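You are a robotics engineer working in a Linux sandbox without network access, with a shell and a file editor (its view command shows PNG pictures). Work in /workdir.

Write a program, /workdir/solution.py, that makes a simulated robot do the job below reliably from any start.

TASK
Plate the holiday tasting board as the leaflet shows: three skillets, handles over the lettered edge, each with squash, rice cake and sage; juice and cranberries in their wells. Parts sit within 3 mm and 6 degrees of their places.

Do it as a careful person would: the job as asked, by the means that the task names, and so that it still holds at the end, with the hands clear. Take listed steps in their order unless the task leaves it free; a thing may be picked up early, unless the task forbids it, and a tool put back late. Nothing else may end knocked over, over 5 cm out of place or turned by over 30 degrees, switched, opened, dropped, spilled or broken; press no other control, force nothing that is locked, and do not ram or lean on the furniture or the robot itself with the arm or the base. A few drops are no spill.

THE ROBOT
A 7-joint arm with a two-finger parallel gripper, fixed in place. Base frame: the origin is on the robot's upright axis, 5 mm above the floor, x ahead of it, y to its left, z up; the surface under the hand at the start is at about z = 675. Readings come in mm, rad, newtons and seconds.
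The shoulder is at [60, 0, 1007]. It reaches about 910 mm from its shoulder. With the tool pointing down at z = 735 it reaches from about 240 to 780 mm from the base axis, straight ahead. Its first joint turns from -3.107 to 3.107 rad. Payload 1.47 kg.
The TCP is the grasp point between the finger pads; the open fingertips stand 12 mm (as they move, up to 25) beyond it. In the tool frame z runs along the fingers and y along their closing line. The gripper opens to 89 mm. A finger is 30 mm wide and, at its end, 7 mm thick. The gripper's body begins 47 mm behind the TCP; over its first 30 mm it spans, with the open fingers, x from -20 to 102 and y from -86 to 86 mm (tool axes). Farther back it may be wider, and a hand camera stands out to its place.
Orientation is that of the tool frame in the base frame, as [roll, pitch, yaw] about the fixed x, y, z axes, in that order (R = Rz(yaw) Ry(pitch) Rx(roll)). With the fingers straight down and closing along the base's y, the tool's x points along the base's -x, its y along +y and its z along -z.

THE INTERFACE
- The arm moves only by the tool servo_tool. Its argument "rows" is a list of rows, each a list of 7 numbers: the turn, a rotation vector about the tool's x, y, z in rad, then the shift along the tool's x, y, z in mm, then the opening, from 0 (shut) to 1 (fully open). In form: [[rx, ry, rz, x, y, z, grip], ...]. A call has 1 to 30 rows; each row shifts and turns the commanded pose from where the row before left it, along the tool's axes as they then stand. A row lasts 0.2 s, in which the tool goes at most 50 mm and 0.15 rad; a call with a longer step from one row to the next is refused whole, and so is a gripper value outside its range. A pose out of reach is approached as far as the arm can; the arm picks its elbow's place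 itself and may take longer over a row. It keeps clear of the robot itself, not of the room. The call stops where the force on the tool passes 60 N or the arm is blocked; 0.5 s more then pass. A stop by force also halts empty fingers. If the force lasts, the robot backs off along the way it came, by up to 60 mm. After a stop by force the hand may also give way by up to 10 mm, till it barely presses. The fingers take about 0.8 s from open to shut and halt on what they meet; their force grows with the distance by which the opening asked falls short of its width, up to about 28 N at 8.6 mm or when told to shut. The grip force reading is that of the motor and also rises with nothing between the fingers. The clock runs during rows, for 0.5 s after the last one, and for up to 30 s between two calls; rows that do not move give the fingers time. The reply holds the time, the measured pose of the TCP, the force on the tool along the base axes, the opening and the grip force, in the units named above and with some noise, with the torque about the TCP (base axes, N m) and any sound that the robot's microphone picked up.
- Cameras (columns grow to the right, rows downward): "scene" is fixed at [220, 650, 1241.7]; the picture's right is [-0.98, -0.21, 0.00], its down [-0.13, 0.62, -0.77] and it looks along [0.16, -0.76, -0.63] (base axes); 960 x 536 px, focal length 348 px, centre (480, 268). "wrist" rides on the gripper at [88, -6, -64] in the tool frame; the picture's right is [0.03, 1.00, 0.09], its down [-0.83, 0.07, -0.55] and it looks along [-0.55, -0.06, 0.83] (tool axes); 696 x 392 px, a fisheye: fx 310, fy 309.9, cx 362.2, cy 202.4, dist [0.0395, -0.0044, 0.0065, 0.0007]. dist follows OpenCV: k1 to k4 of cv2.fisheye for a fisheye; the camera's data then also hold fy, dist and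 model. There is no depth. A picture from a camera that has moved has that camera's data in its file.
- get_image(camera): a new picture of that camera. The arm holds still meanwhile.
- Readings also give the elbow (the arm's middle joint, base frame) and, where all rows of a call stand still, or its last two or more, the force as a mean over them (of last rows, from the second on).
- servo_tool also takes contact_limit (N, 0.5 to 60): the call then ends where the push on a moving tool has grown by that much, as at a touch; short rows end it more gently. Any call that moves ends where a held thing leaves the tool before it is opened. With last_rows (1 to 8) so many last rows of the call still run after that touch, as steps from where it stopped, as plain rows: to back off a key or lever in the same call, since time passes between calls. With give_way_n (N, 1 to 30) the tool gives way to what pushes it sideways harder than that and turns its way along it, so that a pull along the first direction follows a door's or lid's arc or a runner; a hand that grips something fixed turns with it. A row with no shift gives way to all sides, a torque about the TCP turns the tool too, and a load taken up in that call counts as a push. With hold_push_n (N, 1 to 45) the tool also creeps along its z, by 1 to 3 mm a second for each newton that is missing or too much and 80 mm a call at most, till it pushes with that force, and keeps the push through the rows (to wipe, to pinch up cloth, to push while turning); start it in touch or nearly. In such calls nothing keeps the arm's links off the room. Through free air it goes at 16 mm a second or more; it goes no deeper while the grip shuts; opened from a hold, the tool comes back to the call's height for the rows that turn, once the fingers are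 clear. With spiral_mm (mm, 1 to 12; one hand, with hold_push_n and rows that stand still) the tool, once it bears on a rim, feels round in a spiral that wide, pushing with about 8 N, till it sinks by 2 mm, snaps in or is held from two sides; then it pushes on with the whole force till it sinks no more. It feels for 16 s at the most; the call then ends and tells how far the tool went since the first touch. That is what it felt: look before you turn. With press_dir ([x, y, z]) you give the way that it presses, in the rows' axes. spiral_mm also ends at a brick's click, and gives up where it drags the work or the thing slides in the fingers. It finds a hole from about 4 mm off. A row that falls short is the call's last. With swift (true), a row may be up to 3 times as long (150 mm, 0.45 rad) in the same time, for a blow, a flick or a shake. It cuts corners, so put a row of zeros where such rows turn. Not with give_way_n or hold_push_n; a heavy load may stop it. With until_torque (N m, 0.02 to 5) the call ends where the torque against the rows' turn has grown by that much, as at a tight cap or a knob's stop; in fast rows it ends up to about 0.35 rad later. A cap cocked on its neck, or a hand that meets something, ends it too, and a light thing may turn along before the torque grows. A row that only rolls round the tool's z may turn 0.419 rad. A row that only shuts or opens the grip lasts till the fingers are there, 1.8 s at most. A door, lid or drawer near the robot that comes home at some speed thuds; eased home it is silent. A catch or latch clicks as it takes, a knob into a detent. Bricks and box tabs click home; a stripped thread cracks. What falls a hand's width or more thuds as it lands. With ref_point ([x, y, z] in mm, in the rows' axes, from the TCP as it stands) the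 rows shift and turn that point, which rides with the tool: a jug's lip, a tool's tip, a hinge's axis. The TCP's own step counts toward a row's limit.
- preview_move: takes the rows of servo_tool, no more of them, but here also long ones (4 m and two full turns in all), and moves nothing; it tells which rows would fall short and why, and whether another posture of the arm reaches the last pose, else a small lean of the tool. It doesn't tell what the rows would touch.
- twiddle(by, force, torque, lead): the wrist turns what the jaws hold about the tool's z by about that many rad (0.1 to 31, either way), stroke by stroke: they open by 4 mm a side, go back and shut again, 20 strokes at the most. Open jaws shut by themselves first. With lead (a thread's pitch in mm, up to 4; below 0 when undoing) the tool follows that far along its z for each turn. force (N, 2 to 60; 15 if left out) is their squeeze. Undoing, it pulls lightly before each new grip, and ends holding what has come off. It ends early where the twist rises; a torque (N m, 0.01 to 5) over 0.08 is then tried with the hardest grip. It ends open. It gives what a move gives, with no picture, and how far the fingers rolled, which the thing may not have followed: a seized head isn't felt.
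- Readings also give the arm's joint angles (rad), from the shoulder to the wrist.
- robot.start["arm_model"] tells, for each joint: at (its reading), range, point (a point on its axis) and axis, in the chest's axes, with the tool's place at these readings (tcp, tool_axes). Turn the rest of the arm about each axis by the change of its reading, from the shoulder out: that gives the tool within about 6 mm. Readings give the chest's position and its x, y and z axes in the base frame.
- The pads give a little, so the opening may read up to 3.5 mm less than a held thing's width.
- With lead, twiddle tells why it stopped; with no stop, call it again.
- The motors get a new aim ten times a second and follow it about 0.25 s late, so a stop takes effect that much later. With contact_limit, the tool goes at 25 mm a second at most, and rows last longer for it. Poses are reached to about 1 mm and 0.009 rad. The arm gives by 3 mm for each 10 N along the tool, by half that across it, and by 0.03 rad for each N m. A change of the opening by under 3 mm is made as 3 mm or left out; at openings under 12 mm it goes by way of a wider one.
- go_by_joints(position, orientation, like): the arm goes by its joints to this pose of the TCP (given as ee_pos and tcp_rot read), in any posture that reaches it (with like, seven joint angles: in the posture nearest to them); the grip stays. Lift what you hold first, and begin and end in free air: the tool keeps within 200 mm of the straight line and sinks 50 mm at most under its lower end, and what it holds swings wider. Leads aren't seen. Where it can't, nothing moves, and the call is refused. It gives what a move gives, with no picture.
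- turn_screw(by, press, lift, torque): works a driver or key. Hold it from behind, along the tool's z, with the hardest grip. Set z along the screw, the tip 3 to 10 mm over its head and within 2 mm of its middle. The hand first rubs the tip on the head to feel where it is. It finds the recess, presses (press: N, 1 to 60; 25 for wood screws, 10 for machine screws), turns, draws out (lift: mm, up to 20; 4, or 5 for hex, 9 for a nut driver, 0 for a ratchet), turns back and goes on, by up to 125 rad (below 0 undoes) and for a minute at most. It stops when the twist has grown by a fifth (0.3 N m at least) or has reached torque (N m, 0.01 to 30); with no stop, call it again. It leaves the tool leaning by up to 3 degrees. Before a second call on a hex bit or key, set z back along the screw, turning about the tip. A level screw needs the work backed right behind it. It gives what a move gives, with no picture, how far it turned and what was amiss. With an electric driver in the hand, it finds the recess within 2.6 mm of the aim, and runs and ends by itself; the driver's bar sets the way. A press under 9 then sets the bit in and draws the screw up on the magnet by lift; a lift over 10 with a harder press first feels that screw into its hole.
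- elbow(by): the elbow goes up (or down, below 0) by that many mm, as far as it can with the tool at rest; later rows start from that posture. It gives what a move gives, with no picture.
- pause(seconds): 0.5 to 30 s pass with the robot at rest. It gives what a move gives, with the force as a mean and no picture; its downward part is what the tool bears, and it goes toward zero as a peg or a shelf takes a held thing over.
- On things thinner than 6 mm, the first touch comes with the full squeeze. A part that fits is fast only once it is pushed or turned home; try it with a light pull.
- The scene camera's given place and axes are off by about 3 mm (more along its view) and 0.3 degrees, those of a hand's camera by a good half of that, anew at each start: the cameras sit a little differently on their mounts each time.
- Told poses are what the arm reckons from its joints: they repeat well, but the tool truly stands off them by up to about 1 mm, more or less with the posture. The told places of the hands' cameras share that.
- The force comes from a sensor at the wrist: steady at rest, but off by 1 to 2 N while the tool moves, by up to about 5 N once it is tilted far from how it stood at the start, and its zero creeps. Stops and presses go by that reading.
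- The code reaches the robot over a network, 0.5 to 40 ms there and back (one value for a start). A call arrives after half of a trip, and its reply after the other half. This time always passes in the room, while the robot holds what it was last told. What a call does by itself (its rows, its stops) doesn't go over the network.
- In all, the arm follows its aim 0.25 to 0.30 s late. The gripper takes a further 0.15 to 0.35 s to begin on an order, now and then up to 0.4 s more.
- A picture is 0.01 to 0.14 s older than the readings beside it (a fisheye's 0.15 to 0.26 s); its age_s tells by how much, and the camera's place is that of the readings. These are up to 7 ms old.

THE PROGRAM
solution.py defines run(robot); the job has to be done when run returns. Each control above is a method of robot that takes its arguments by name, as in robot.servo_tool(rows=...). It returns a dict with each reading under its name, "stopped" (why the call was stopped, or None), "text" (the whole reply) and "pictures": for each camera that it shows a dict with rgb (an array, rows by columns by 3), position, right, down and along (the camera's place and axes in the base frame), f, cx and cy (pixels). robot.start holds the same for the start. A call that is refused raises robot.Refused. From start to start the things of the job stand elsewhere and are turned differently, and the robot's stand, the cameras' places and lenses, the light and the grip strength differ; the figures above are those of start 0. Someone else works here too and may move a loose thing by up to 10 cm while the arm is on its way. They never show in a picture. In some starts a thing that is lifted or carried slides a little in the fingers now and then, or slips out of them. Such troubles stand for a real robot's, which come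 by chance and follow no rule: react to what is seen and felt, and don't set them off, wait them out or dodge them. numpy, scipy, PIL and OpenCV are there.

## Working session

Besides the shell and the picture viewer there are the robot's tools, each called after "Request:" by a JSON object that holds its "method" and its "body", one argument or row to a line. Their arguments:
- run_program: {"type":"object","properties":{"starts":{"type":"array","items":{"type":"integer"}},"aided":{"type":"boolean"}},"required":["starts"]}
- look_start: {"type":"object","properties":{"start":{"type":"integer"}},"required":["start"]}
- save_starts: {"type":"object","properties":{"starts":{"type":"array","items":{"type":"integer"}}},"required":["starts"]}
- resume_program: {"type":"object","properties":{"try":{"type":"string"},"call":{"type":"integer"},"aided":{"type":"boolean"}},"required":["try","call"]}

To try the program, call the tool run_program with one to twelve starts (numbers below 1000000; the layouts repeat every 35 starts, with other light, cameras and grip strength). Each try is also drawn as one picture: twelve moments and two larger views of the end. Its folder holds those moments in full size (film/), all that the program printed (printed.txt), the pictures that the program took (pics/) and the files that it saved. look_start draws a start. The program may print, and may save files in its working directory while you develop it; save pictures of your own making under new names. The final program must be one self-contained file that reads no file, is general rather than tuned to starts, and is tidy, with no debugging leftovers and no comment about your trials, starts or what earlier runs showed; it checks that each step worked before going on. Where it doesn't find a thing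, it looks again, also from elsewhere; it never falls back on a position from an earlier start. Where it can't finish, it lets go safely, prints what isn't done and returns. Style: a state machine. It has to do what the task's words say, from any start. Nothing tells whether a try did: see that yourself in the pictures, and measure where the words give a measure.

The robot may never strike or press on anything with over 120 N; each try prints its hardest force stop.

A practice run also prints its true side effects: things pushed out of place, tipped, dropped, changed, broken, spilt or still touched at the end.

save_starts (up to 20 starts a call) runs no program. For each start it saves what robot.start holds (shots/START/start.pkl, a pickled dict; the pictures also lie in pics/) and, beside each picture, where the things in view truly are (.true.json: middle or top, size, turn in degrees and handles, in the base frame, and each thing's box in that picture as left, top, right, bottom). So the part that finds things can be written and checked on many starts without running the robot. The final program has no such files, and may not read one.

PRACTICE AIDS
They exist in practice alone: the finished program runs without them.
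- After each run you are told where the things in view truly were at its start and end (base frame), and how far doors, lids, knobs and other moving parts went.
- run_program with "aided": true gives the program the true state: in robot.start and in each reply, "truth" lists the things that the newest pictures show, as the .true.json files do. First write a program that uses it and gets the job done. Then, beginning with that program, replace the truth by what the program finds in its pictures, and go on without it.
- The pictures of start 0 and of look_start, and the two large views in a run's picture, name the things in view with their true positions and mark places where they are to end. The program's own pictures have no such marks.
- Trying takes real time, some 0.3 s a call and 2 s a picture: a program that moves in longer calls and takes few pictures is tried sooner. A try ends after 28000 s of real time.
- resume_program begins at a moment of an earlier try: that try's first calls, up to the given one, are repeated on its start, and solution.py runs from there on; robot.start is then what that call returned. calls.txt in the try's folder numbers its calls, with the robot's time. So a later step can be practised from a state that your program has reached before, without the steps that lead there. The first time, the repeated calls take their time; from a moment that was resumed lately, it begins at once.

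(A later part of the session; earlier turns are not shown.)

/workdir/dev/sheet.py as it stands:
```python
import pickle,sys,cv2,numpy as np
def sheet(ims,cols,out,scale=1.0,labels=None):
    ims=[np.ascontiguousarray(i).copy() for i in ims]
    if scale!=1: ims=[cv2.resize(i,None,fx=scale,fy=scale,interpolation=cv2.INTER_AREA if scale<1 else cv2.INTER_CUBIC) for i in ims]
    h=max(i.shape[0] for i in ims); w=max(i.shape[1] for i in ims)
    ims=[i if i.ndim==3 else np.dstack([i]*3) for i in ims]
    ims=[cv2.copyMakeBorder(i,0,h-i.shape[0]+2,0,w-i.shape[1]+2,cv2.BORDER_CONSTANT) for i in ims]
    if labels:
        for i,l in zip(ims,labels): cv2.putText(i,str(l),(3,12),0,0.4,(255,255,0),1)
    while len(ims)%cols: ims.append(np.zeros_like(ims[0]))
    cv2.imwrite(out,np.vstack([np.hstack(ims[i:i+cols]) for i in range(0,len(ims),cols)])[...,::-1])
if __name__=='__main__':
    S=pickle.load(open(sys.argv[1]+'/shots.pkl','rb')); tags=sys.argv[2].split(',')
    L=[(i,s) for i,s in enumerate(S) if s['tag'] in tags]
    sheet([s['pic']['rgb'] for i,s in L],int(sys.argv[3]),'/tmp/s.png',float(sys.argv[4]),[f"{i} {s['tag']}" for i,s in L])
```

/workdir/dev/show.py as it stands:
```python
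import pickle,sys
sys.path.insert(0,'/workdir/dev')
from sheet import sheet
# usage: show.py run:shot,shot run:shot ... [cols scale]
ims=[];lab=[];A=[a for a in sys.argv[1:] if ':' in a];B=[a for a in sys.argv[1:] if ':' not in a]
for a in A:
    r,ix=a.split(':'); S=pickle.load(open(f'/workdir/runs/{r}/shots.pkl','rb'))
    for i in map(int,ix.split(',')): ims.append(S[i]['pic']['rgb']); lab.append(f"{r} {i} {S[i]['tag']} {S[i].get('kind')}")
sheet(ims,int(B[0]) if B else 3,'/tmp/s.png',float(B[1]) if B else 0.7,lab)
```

```bash
cd /workdir/dev; python show.py 021_start15:40,41,59,158,166,169 021_start24:87,104,20 3 0.75; cd ..; for s in 1 6 11 19 24; do awk '/^LOOK/{k=$6} /seen/&&k=="skillet"{printf "\n%s ",substr($0,index($0,"cost"))} /width/&&k=="skillet"{printf "(%s %sN) ",$3,$NF} /measure_held/{printf "%.0f ",$2} /inhand/&&k=="skillet"{printf "true %s ",$(NF-2)} /lower/&&k=="skillet"{printf "L"}' runs/021_start$s/log.txt; grep -h measure_tall runs/021_start$s/log.txt | tr '\n' ' '; done
```

```text
cost 0.81 [2.5 0.1 0. ] [2.2 0.1 0. ] 0 
cost 1.14 [2.6 0.  0. ] [2.2 0.  0. ] 0 1 (18.40 20.70N) 0 1 true 1 L
cost 0.49 [2.  0.1 0. ] [2.1 0.1 0. ] 1 0 (18.40 21.10N) 0 1 true 0 L
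cost 0.65 [2.5 0.1 0. ] [2.  0.1 0. ] 2 13 (18.40 20.80N) 13 13 true 2 L    measure_tall 79.95 
cost 0.87 [-2.3  0.1  0. ] [1.1 0.1 0. ] 0 1 (19.60 28.20N) 1 0 0 0 0 0 0 true 1 L
cost 1.50 [-1.2  0.   0. ] [1.3 0.  0. ] 1 0 (19.60 27.60N) 0 14 0 0 17 true 17 L
cost 2.45 [-2.9  0.1  0. ] [1.3 0.1 0. ] 2 12 (19.60 28.10N) 1 1 1 1 1 1 1 1 true 1 L    measure_tall 89.64 
cost 0.76 [1.8 0.  0. ] [-0.1  0.   0. ] 0 0 (17.20 23.60N) 6 5 6 true 1 L
cost 0.92 [2.3 0.  0. ] [0.2 0.  0. ] 1 0 (17.20 23.90N) 1 2 2 true 1 L
cost 8.33 [ 3.1 -0.1  0. ] [-2.6 -0.1  0. ] None 
cost 10.93 [ 2.1  0.  -0.7] [ 1.7  0.  -0.7] None (5.60 23.40N) true 2 L
cost 1.65 [2.8 0.  0. ] [0.4 0.  0. ] 2 1 (17.20 23.90N) 1 2 12 12 true 2 L    measure_tall 84.88 
cost 0.52 [-1.1  0.1  0. ] [-0.5  0.1  0. ] 0 0 (18.90 28.50N) 0 0 17 0 true 0 L
cost 1.15 [-2.6  0.   0. ] [-0.2  0.   0. ] 1 0 (18.90 27.90N) 12 0 0 0 13 true 13 L
cost 10.26 [-0.4  0.   0.7] [0.1 0.  0.7] None (5.50 27.90N) true 0 L
cost 1.56 [-2.8  0.   0. ] [0.2 0.  0. ] 2 0 (18.90 28.10N) 0 0 0 0 0 0 true 0 L    measure_tall 87.02 
cost 0.32 [-0.5  0.1  0. ] [-1.8  0.1 -0. ] 0 13 (19.60 27.90N) 0 12 0 0 true 0 L
cost 0.91 [2.6 0.1 0. ] [-1.8  0.1 -0. ] 1 0 (19.60 27.90N) 2 1 1 1 11 2 true 0 L
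cost 10.78 [-1.2  0.   0.7] [-0.5  0.   0.7] None (5.60 27.40N) true 1 L
cost 0.70 [-2.2  0.1  0. ] [-2.   0.1 -0. ] 2 1 (19.60 27.90N) 1 10 11 16 2 true 2 L    measure_tall 99.79 
```

View /tmp/s.png

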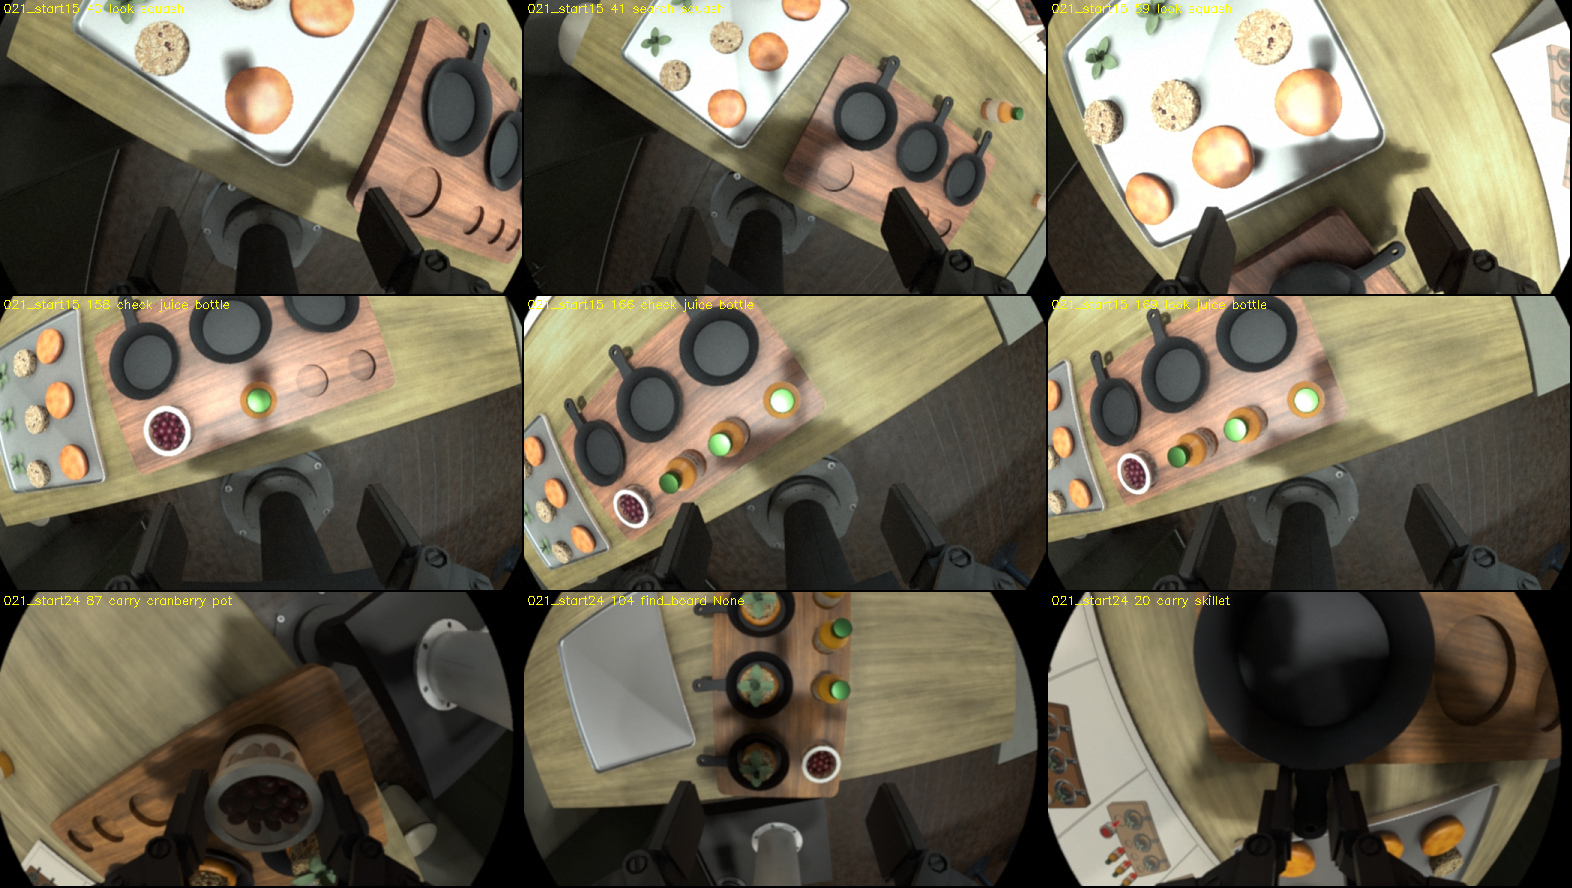

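```bash
cd /workdir && wc -l src/*.py && cat src/a_core.py
```

```text
  260 src/a_core.py
  232 src/b_things.py
  465 src/c_vision.py
  266 src/d_plan.py
  522 src/e_job.py
 1745 total
"""Plates the holiday tasting board as its leaflet shows.

The hand's camera finds the table, the board and the parts. A state machine then takes the parts
in the leaflet's order (skillets, squash, rice cakes, sage, then pot and bottles), and for each
one looks, grips, carries, sets down and measures the result. Lengths are in mm, angles in rad.
"""
from dataclasses import dataclass, field
from enum import Enum, auto
from functools import cached_property, lru_cache, partial
from itertools import combinations_with_replacement

import cv2
import numpy as np
from scipy import ndimage
from scipy.optimize import least_squares
from scipy.spatial.transform import Rotation

# ---------------------------------------------------------------------------------- geometry

UP = np.array([0.0, 0.0, 1.0])
DOWNWARD = np.diag([1.0, -1.0, -1.0])
SHOULDER = np.array([60.0, 0.0, 1007.0])


def wrap(angle, period=2 * np.pi):
    return (angle + period / 2) % period - period / 2


def norm(vector):
    return np.linalg.norm(vector, axis=-1)


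def heading(angle):
    return np.stack([np.cos(angle), np.sin(angle), np.zeros_like(angle)], axis=-1)


def circle(count):
    return heading(np.linspace(0, 2 * np.pi, count, endpoint=False))


def grid(xs, ys, zs):
    return np.stack(np.meshgrid(xs, ys, zs), axis=-1).reshape(-1, 3).astype(float)


def about(axis, angle):
    return Rotation.from_euler(axis, angle).as_matrix()


def azimuth(point):
    return np.arctan2(point[1] - SHOULDER[1], point[0] - SHOULDER[0])


def span(point):
    """Level distance from the shoulder."""
    return norm((point - SHOULDER)[:2])


def polar(distance, angle, z):
    return SHOULDER * [1, 1, 0] + distance * heading(angle) + z * UP


class Pose:
    """A rigid placement: position p and rotation matrix R."""

    def __init__(self, p=(0.0, 0.0, 0.0), R=None):
        self.p = np.array(p, float)
        self.R = np.eye(3) if R is None else R

    def __matmul__(self, other):
        if isinstance(other, Pose):
            return Pose(self.p + self.R @ other.p, self.R @ other.R)
        return self.p + np.asarray(other) @ self.R.T

    def inverse(self):
        return Pose(-self.p @ self.R, self.R.T)

    def shifted(self, step):
        return Pose(self.p + step, self.R)

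    def at_height(self, z):
        return Pose([self.p[0], self.p[1], z], self.R)

    @property
    def yaw(self):
        return np.arctan2(self.R[1, 0], self.R[0, 0])

    @property
    def tilt(self):
        """Angle between the z axis and straight up."""
        return np.arccos(np.clip(self.R[2, 2], -1, 1))


def apart(a, b):
    """Level distance between two poses."""
    return norm((a.p - b.p)[:2])


def upright(point, yaw=0.0):
    cos, sin = np.cos(yaw), np.sin(yaw)
    return Pose(point, np.array([[cos, -sin, 0.0], [sin, cos, 0.0], [0.0, 0.0, 1.0]]))


def tool_pose(point, yaw, pitch=0.0, roll=0.0):
    """Fingers down, camera on the side of yaw; pitch swings the fingers to that side."""
    return Pose(point, DOWNWARD @ about("ZYX", [-yaw, pitch, roll]))


def tool_angles(pose):
    """Yaw (counted from the arm's own direction, as the last joint does), pitch and roll."""
    yaw, pitch, roll = Rotation.from_matrix(DOWNWARD @ pose.R).as_euler("ZYX")
    return np.array([wrap(-yaw - azimuth(pose.p)), pitch, roll])


# --------------------------------------------------------------------------------------- arm

UPPER_ARM, FOREARM, WRIST_OFFSET, TOOL_LENGTH = 297.7, 351.2, 76.0, 247.0
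FULL_OPENING = 89.0
WRIST_REACH = 640.0


class Setback(Exception):
    """A step did not work out."""


def tip_length(opening):
    """How far the fingertips stand beyond the TCP: they swing on links of 55 mm."""
    return np.sqrt(55.0 ** 2 - ((opening - 18.3) / 2) ** 2) - 29.7


def wrist_centre(pose):
    """The wrist's centre, from the shoulder, with the wrist's offset turned outward."""
    axis = pose.R[:, 2]
    flange = pose.p - TOOL_LENGTH * axis - SHOULDER
    across = flange - (flange @ axis) * axis
    return flange - WRIST_OFFSET * across / max(norm(across), 1.0)


def spare_reach(pose):
    return WRIST_REACH - norm(wrist_centre(pose))


def elbow_up_joints(pose):
    """Rough joint angles that reach the pose with the elbow straight up."""
    wrist = wrist_centre(pose)
    d = np.clip(norm(wrist), 140.0, WRIST_REACH)
    lift = np.arccos((UPPER_ARM ** 2 + d ** 2 - FOREARM ** 2) / (2 * UPPER_ARM * d))
    bend = np.arccos((d ** 2 - UPPER_ARM ** 2 - FOREARM ** 2) / (2 * UPPER_ARM * FOREARM))
    shoulder = np.arctan2(norm(wrist[:2]), wrist[2]) - lift - 0.177
    elbow = bend + 0.4
    base = np.arctan2(wrist[1], wrist[0])
    lean = np.arcsin(pose.R[:, 2] @ heading(base))
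    return [base, shoulder, 0.0, elbow, 0.0, np.pi - shoulder - elbow - lean, wrap(base - pose.yaw)]


class Arm:
    """Moves the tool through poses of the base frame and keeps the latest readings."""

    def __init__(self, robot):
        self.robot = robot
        self.read(robot.start)
        self.aim = self.pose
        self.asked_opening = FULL_OPENING

    def read(self, reply):
        self.pose = Pose(reply["ee_pos"], about("xyz", reply["tcp_rot"]))
        self.opening = reply["opening"]
        self.squeeze = reply["finger_force"]
        self.force = np.array(reply["ft_force"])
        self.joints = reply["joint angles"]
        self.stopped = reply["stopped"]

    def rows(self, poses):
        grip = min(1.0, max(0.0, self.asked_opening / FULL_OPENING))
        steps = [a.inverse() @ b for a, b in zip([self.aim] + poses, poses)]
        return [[float(v) for v in (*Rotation.from_matrix(s.R).as_rotvec(), *s.p, grip)]
                for s in steps]

    def divide(self, waypoints, step):
        poses = []
        for a, b in zip([self.aim] + waypoints, waypoints):
            turn = Rotation.from_matrix(a.R.T @ b.R).as_rotvec()
            count = max(1, int(np.ceil(max(norm(b.p - a.p) / step, norm(turn) / 0.148))))
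            poses += [Pose(a.p + t * (b.p - a.p), a.R @ Rotation.from_rotvec(t * turn).as_matrix())
                      for t in np.arange(1, count + 1) / count]
        return poses

    def move(self, waypoints, step=48.0, settle=0, touch=None):
        """Goes through the waypoints by rows of at most step; False if it was stopped."""
        poses = self.divide(waypoints, step)
        poses += poses[-1:] * settle
        guard = {} if touch is None else {"contact_limit": touch}
        for first in range(0, len(poses), 30):
            batch = poses[first:first + 30]
            self.read(self.robot.servo_tool(rows=self.rows(batch), **guard))
            miss = batch[-1].inverse() @ self.pose
            if self.stopped or norm(miss.p) > 5 or Rotation.from_matrix(miss.R).magnitude() > 0.04:
                self.aim = self.aim_after_stop([self.aim] + batch)
                return False
            self.aim = batch[-1]
        if settle:
            self.ease_aim()
        return True

    def aim_after_stop(self, poses):
        """A stop leaves the commanded pose on the rows' line, level with the tool."""
        a, b = poses[0], poses[-1]
        way = b.p - a.p
        if np.abs(a.R - b.R).max() > 0.02 or norm(way) < 0.5:
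            return self.pose
        point = a.p + way * ((self.pose.p - a.p) @ way) / (way @ way)
        return Pose(point, b.R) if norm(point - self.pose.p) < 2 else self.pose

    def ease_aim(self):
        """Keeps the record of the commanded pose from drifting away from the measured one."""
        miss = self.aim.inverse() @ self.pose
        self.aim = self.aim @ Pose(0.25 * miss.p, (Rotation.from_matrix(miss.R) ** 0.25).as_matrix())

    def can_reach(self, waypoints):
        kept = np.unique(np.linspace(0, len(waypoints) - 1, 30).round().astype(int))
        try:
            reply = self.robot.preview_move(rows=self.rows([waypoints[i] for i in kept]))
        except self.robot.Refused:
            return False
        return "row" not in str(reply.get("would fall short", ""))

    def set_opening(self, opening):
        self.asked_opening = min(opening, FULL_OPENING)
        self.read(self.robot.servo_tool(rows=[[0.0] * 6 + self.rows([self.aim])[0][6:]]))
        if self.stopped:
            self.aim = self.pose

    def grip(self, asked):
        """Closes to this opening, and on in small steps till the jaws bear on something."""
        for _ in range(6):
            self.set_opening(asked)
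            self.read(self.robot.pause(seconds=0.5))
            if self.squeeze > 1.3:
                return
            asked -= 0.7 - self.squeeze / 2.7
            self.set_opening(self.opening + 3.5)

    @property
    def gripping(self):
        return self.squeeze > 0.45 and self.opening > 2 and "left the tool" not in (self.stopped or "")

    def raise_elbow(self, pose):
        """Goes by the joints to the pose, in the posture that leaves the joints most room."""
        angles = Rotation.from_matrix(pose.R).as_euler("xyz")
        try:
            self.read(self.robot.go_by_joints(position=pose.p.tolist(), orientation=angles.tolist(),
                                              like=[float(q) for q in elbow_up_joints(pose)]))
        except self.robot.Refused:
            return False
        self.aim = self.pose if self.stopped else pose
        return not self.stopped

    @property
    def twisted(self):
        return abs(self.joints[2]) > 1.3 or abs(self.joints[4]) > 2.0
```

```bash
cd /workdir && cat src/b_things.py
```

```text
# ------------------------------------------------------------------------------------ things
# Proportions for a board of 320 x 180 x 22. The real width and height factors are measured.
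# A part's frame stands in the middle of its foot; a skillet's handle lies along -y, as does the
# board's lettered edge; the sage's long leaves lie along x.

BOARD_HALF = (160.0, 90.0)
BOARD_THICKNESS = 22.0
TRAY_FLOOR, TRAY_RIM = 3.3, 11.2
LEAFLET_DEPTH, LEAFLET_HEIGHT = 0.34, 0.58  # shares of its width
POT_WINDOW = 19.5  # radius of the clear middle of the lid

# half-widths at distances from the middle; the leaf's are shares of its length
SKILLET_HANDLE = [(45, 7.3), (55, 6.1), (77.8, 8.25), (82, 7.1), (85, 4.1), (86, 0)]
SAGE_LEAF = [(0.38, 0.25), (0.55, 0.283), (0.68, 0.265), (0.8, 0.21), (0.92, 0.11), (1.0, 0)]
SAGE_LEAF_LENGTHS, SAGE_LEAF_HEIGHT = [24.0, 21.3], 4.5

# x, y and radius of the board's wells
SKILLET_WELLS = [(-102.0, -28.0, 34.7), (0.0, -28.0, 34.7), (102.0, -28.0, 34.7)]
BOTTLE_WELLS = [(0.0, 55.7, 17.6), (-61.3, 55.7, 17.6), (-122.6, 55.7, 17.6)]
POT_WELLS = [(97.5, 53.8, 24.3)]
WELLS = SKILLET_WELLS + BOTTLE_WELLS + POT_WELLS


@dataclass(frozen=True, eq=False)
class Kind:
    name: str
    profile: tuple       # (radius, height) of the outline, from the foot up
    wells: list          # where the parts of this kind belong
    seat: float          # height of the foot over the board's top when it is in place
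    period: float = 0.0  # the turn after which it looks the same again; 0 if round
    food: bool = False   # comes on the tray
    pinch: float = 13.0  # how far under its width the jaws are asked to close
    tolerance: float = 2.0  # seen farther than this from its place, it is set down anew

    @property
    def radius(self):
        return max(r for r, _ in self.profile)

    @property
    def height(self):
        return self.profile[-1][1]


SKILLET = Kind("skillet", ((33.3, 0), (33.6, 8), (42.0, 21), (41.6, 22)), SKILLET_WELLS, -8.0,
               period=2 * np.pi, tolerance=2.3)
SQUASH = Kind("squash", ((22.5, 0), (24.3, 3), (24.3, 13), (22.5, 16)), SKILLET_WELLS, -4.0,
              food=True, pinch=1.1)
RICE = Kind("rice cake", ((19.0, 0), (20.0, 2), (20.0, 18), (19.0, 20)), SKILLET_WELLS, 12.0,
            food=True, pinch=4.2)
SAGE = Kind("sage", ((24.0, 0), (24.0, 6), (7.5, 8), (7.5, 20)), SKILLET_WELLS, 31.5,
            period=np.pi, food=True, pinch=0.8)
POT = Kind("cranberry pot", ((20.5, 0), (24.0, 29), (25.5, 30), (25.5, 35)), POT_WELLS, -6.3,
           pinch=0.55)
BOTTLE = Kind("juice bottle", ((15.5, 0), (16.7, 2), (16.7, 55), (14.5, 63), (8.7, 73), (9.2, 74),
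                               (9.2, 86)), BOTTLE_WELLS, -8.0, tolerance=2.8)
KINDS = [SKILLET, SQUASH, RICE, SAGE, POT, BOTTLE]
STACK = [SKILLET, SQUASH, RICE, SAGE]

# A bottle on its side: the frame stands on the ground under its middle, with x toward the cap.
FALLEN = Kind("fallen bottle", ((43.0, 0), (43.0, 33.4)), [], 0.0, period=2 * np.pi)


@dataclass(eq=False)
class Part:
    kind: Kind
    pose: Pose
    well: int = None      # which of its kind's wells it has been set down at
    placed: bool = False  # and was seen to sit right
    held: bool = False
    dangles: bool = False  # a skillet that has swung down in the fingers
    missed: bool = False   # it was not seen under the fingers
    tries: int = 0
    failed_grasps: list = field(default_factory=list)


class World:
    """What is known of the table and the things on it."""

    def __init__(self):
        self.table = None    # height of its top
        self.board = None    # pose of the middle of its top
        self.leaflet = None  # pose of the middle of its lower edge, x to the rear
        self.leaflet_width = 0.0
        self.wide = 1.0
        self.tall = 1.0
        self.parts = []
        self.well_shifts = {}  # how far each well is seen off the board's pose, from close by
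        self.tray_spots = []   # points known to lie on the tray's floor
        self.table_spots = []  # and on the table's top

    @property
    def scale(self):
        return np.array([self.wide, self.wide, self.tall])

    def of_kind(self, kind):
        return [part for part in self.parts if part.kind is kind]

    def place(self, kind, well):
        x, y, _ = kind.wells[well]
        place = self.board @ Pose(self.scale * [x, y, kind.seat])
        return place.shifted(self.well_shifts.get(kind.wells[well], 0.0))

    def centres(self, kind, well):
        """What a part is centred on: its place on the board, and each part that lies under it."""
        below = [self.at_well(k, well) for k in STACK[:STACK.index(kind)]] if kind.food else []
        return [self.place(kind, well)] + [part.pose for part in below if part is not None]

    def goal(self, kind, well):
        """The place, shifted halfway to the parts under it."""
        place, *below = self.centres(kind, well)
        middle = np.mean([pose.p for pose in below or [place]], axis=0)
        return place.shifted((middle - place.p) * [0.5, 0.5, 0])

    def error(self, part):
        """How far, and by what angle, a part is off its place."""
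        centres, period = self.centres(part.kind, part.well), part.kind.period
        return (max(apart(part.pose, centre) for centre in centres),
                abs(wrap(part.pose.yaw - self.board.yaw, period)) if period else 0.0)

    def ground(self, kind):
        """The height at which parts of this kind stand to begin with."""
        return self.table + kind.food * TRAY_FLOOR * self.tall

    def support(self, kind, point):
        """The height at which a part of this kind would stand at this point."""
        if not self.over_board(point):
            on_tray = any(norm((spot - point)[:2]) < 45 for spot in self.tray_spots)
            return self.table + on_tray * TRAY_FLOOR * self.tall
        for well in range(len(kind.wells)):
            if apart(self.place(kind, well), Pose(point)) < (30 if kind.food else 4):
                top = next((k for k in STACK if not self.at_well(k, well)), kind) if kind.food else kind
                return self.place(top, well).p[2]
        return self.board.p[2]

    @property
    def stood_up(self):
        """Where a fallen bottle's frame goes, in the frame of the bottle once it stands."""
        return Pose([BOTTLE.radius * self.wide, 0, FALLEN.radius * self.tall], about("y", -np.pi / 2))

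    def at_well(self, kind, well):
        return next((part for part in self.of_kind(kind) if part.well == well), None)

    def is_filled(self, kind, well):
        return any(part.placed and part.well == well for part in self.of_kind(kind))

    def over_board(self, point):
        return all(np.abs((self.board.inverse() @ point)[:2]) < self.wide * np.array(BOARD_HALF))

    def middle(self, kind, pose):
        return pose @ (self.scale * [0, -22 if kind is SKILLET else 0, kind.height / 2])

    def move_board(self, pose):
        """The board was seen at this pose; what is in place on it went along."""
        shift = pose @ self.board.inverse()
        for part in self.parts:
            if part.well is not None:
                part.pose = shift @ part.pose
        self.board, self.well_shifts = pose, {}

    def obstacles(self, without=None):
        """Upright blocks with rounded corners: x, y, yaw, half sizes, rounding, top."""
        blocks = [(0, 0, 0, 5000, 5000, 0, self.table)]

        def add(pose, x, y, half_x, half_y, rounding, top):
            at = pose @ (self.scale * [x, y, top])
            blocks.append((at[0], at[1], pose.yaw, half_x * self.wide, half_y * self.wide,
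                           rounding * self.wide, at[2]))

        if self.board is not None:
            add(self.board, 0, 0, *BOARD_HALF, 0, 0)
        if self.leaflet is not None:
            depth, height = self.leaflet_width * np.array([LEAFLET_DEPTH, LEAFLET_HEIGHT])
            for t in np.arange(12) / 12:
                at = self.leaflet @ [(1.15 + t) * depth / 2, 0, (t + 1 / 12) * height]
                blocks.append((at[0], at[1], self.leaflet.yaw, (1.15 - t) * depth / 2,
                               self.leaflet_width / 2 + 8, 3, at[2]))
        for part in self.parts:
            if part is without:
                continue
            if part.kind is SKILLET:
                add(part.pose, 0, -60, 0, 18, 8.5, 22)
            if part.kind is FALLEN:
                add(part.pose, 0, 0, FALLEN.radius * self.tall / self.wide, BOTTLE.radius, 0,
                    FALLEN.height * self.wide / self.tall)
            elif part.kind is SKILLET and without is not None and without.kind.food:
                for turn in np.arange(16) * np.pi / 8:
                    add(part.pose @ upright(0 * UP, turn), 40.3, 0, 0, 7, 1.7, 22)
            else:
                for radius, z in part.kind.profile[1:]:
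                    add(part.pose, 0, 0, 0, 0, radius, z)
        return Obstacles(np.array(blocks, float))


class Obstacles:
    def __init__(self, blocks):
        self.blocks = blocks

    def gaps(self, points):
        """Level distance from each point to each block near them, and its height over the block."""
        middle = points[:, :2].mean(axis=0)
        extent = norm(points[:, :2] - middle).max() + 40
        b = self.blocks
        b = b[norm(b[:, :2] - middle) < extent + norm(b[:, 3:5]) + b[:, 5]]
        dx, dy = points[:, :1] - b[:, 0], points[:, 1:2] - b[:, 1]
        cos, sin = np.cos(b[:, 2]), np.sin(b[:, 2])
        u = np.maximum(np.abs(cos * dx + sin * dy) - b[:, 3], 0)
        v = np.maximum(np.abs(cos * dy - sin * dx) - b[:, 4], 0)
        return np.hypot(u, v) - b[:, 5], points[:, 2:] - b[:, 6]

    def clearance(self, points):
        aside, above = self.gaps(points)
        return np.where(aside > 0, np.maximum(aside, above), above).min()

    def lift_needed(self, points, margin_aside, margin_above):
        aside, above = self.gaps(points)
        return (margin_above - above)[aside < margin_aside].max()


def part_shapes(world, kind):
    """The convex pieces of a part, each as a set of points."""
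    if kind is FALLEN:
        return [world.stood_up.inverse() @ part_points(world, BOTTLE)]
    ring = circle(16)
    shapes = [np.vstack([ring * radius + z * UP for radius, z in kind.profile] + [ring * kind.radius / 2])]
    if kind is SKILLET:
        shapes.append(grid([-8, 8], np.linspace(-86, -42, 5), [13, 21]))
    return [shape * world.scale for shape in shapes]


def part_points(world, kind):
    return np.vstack(part_shapes(world, kind))
```

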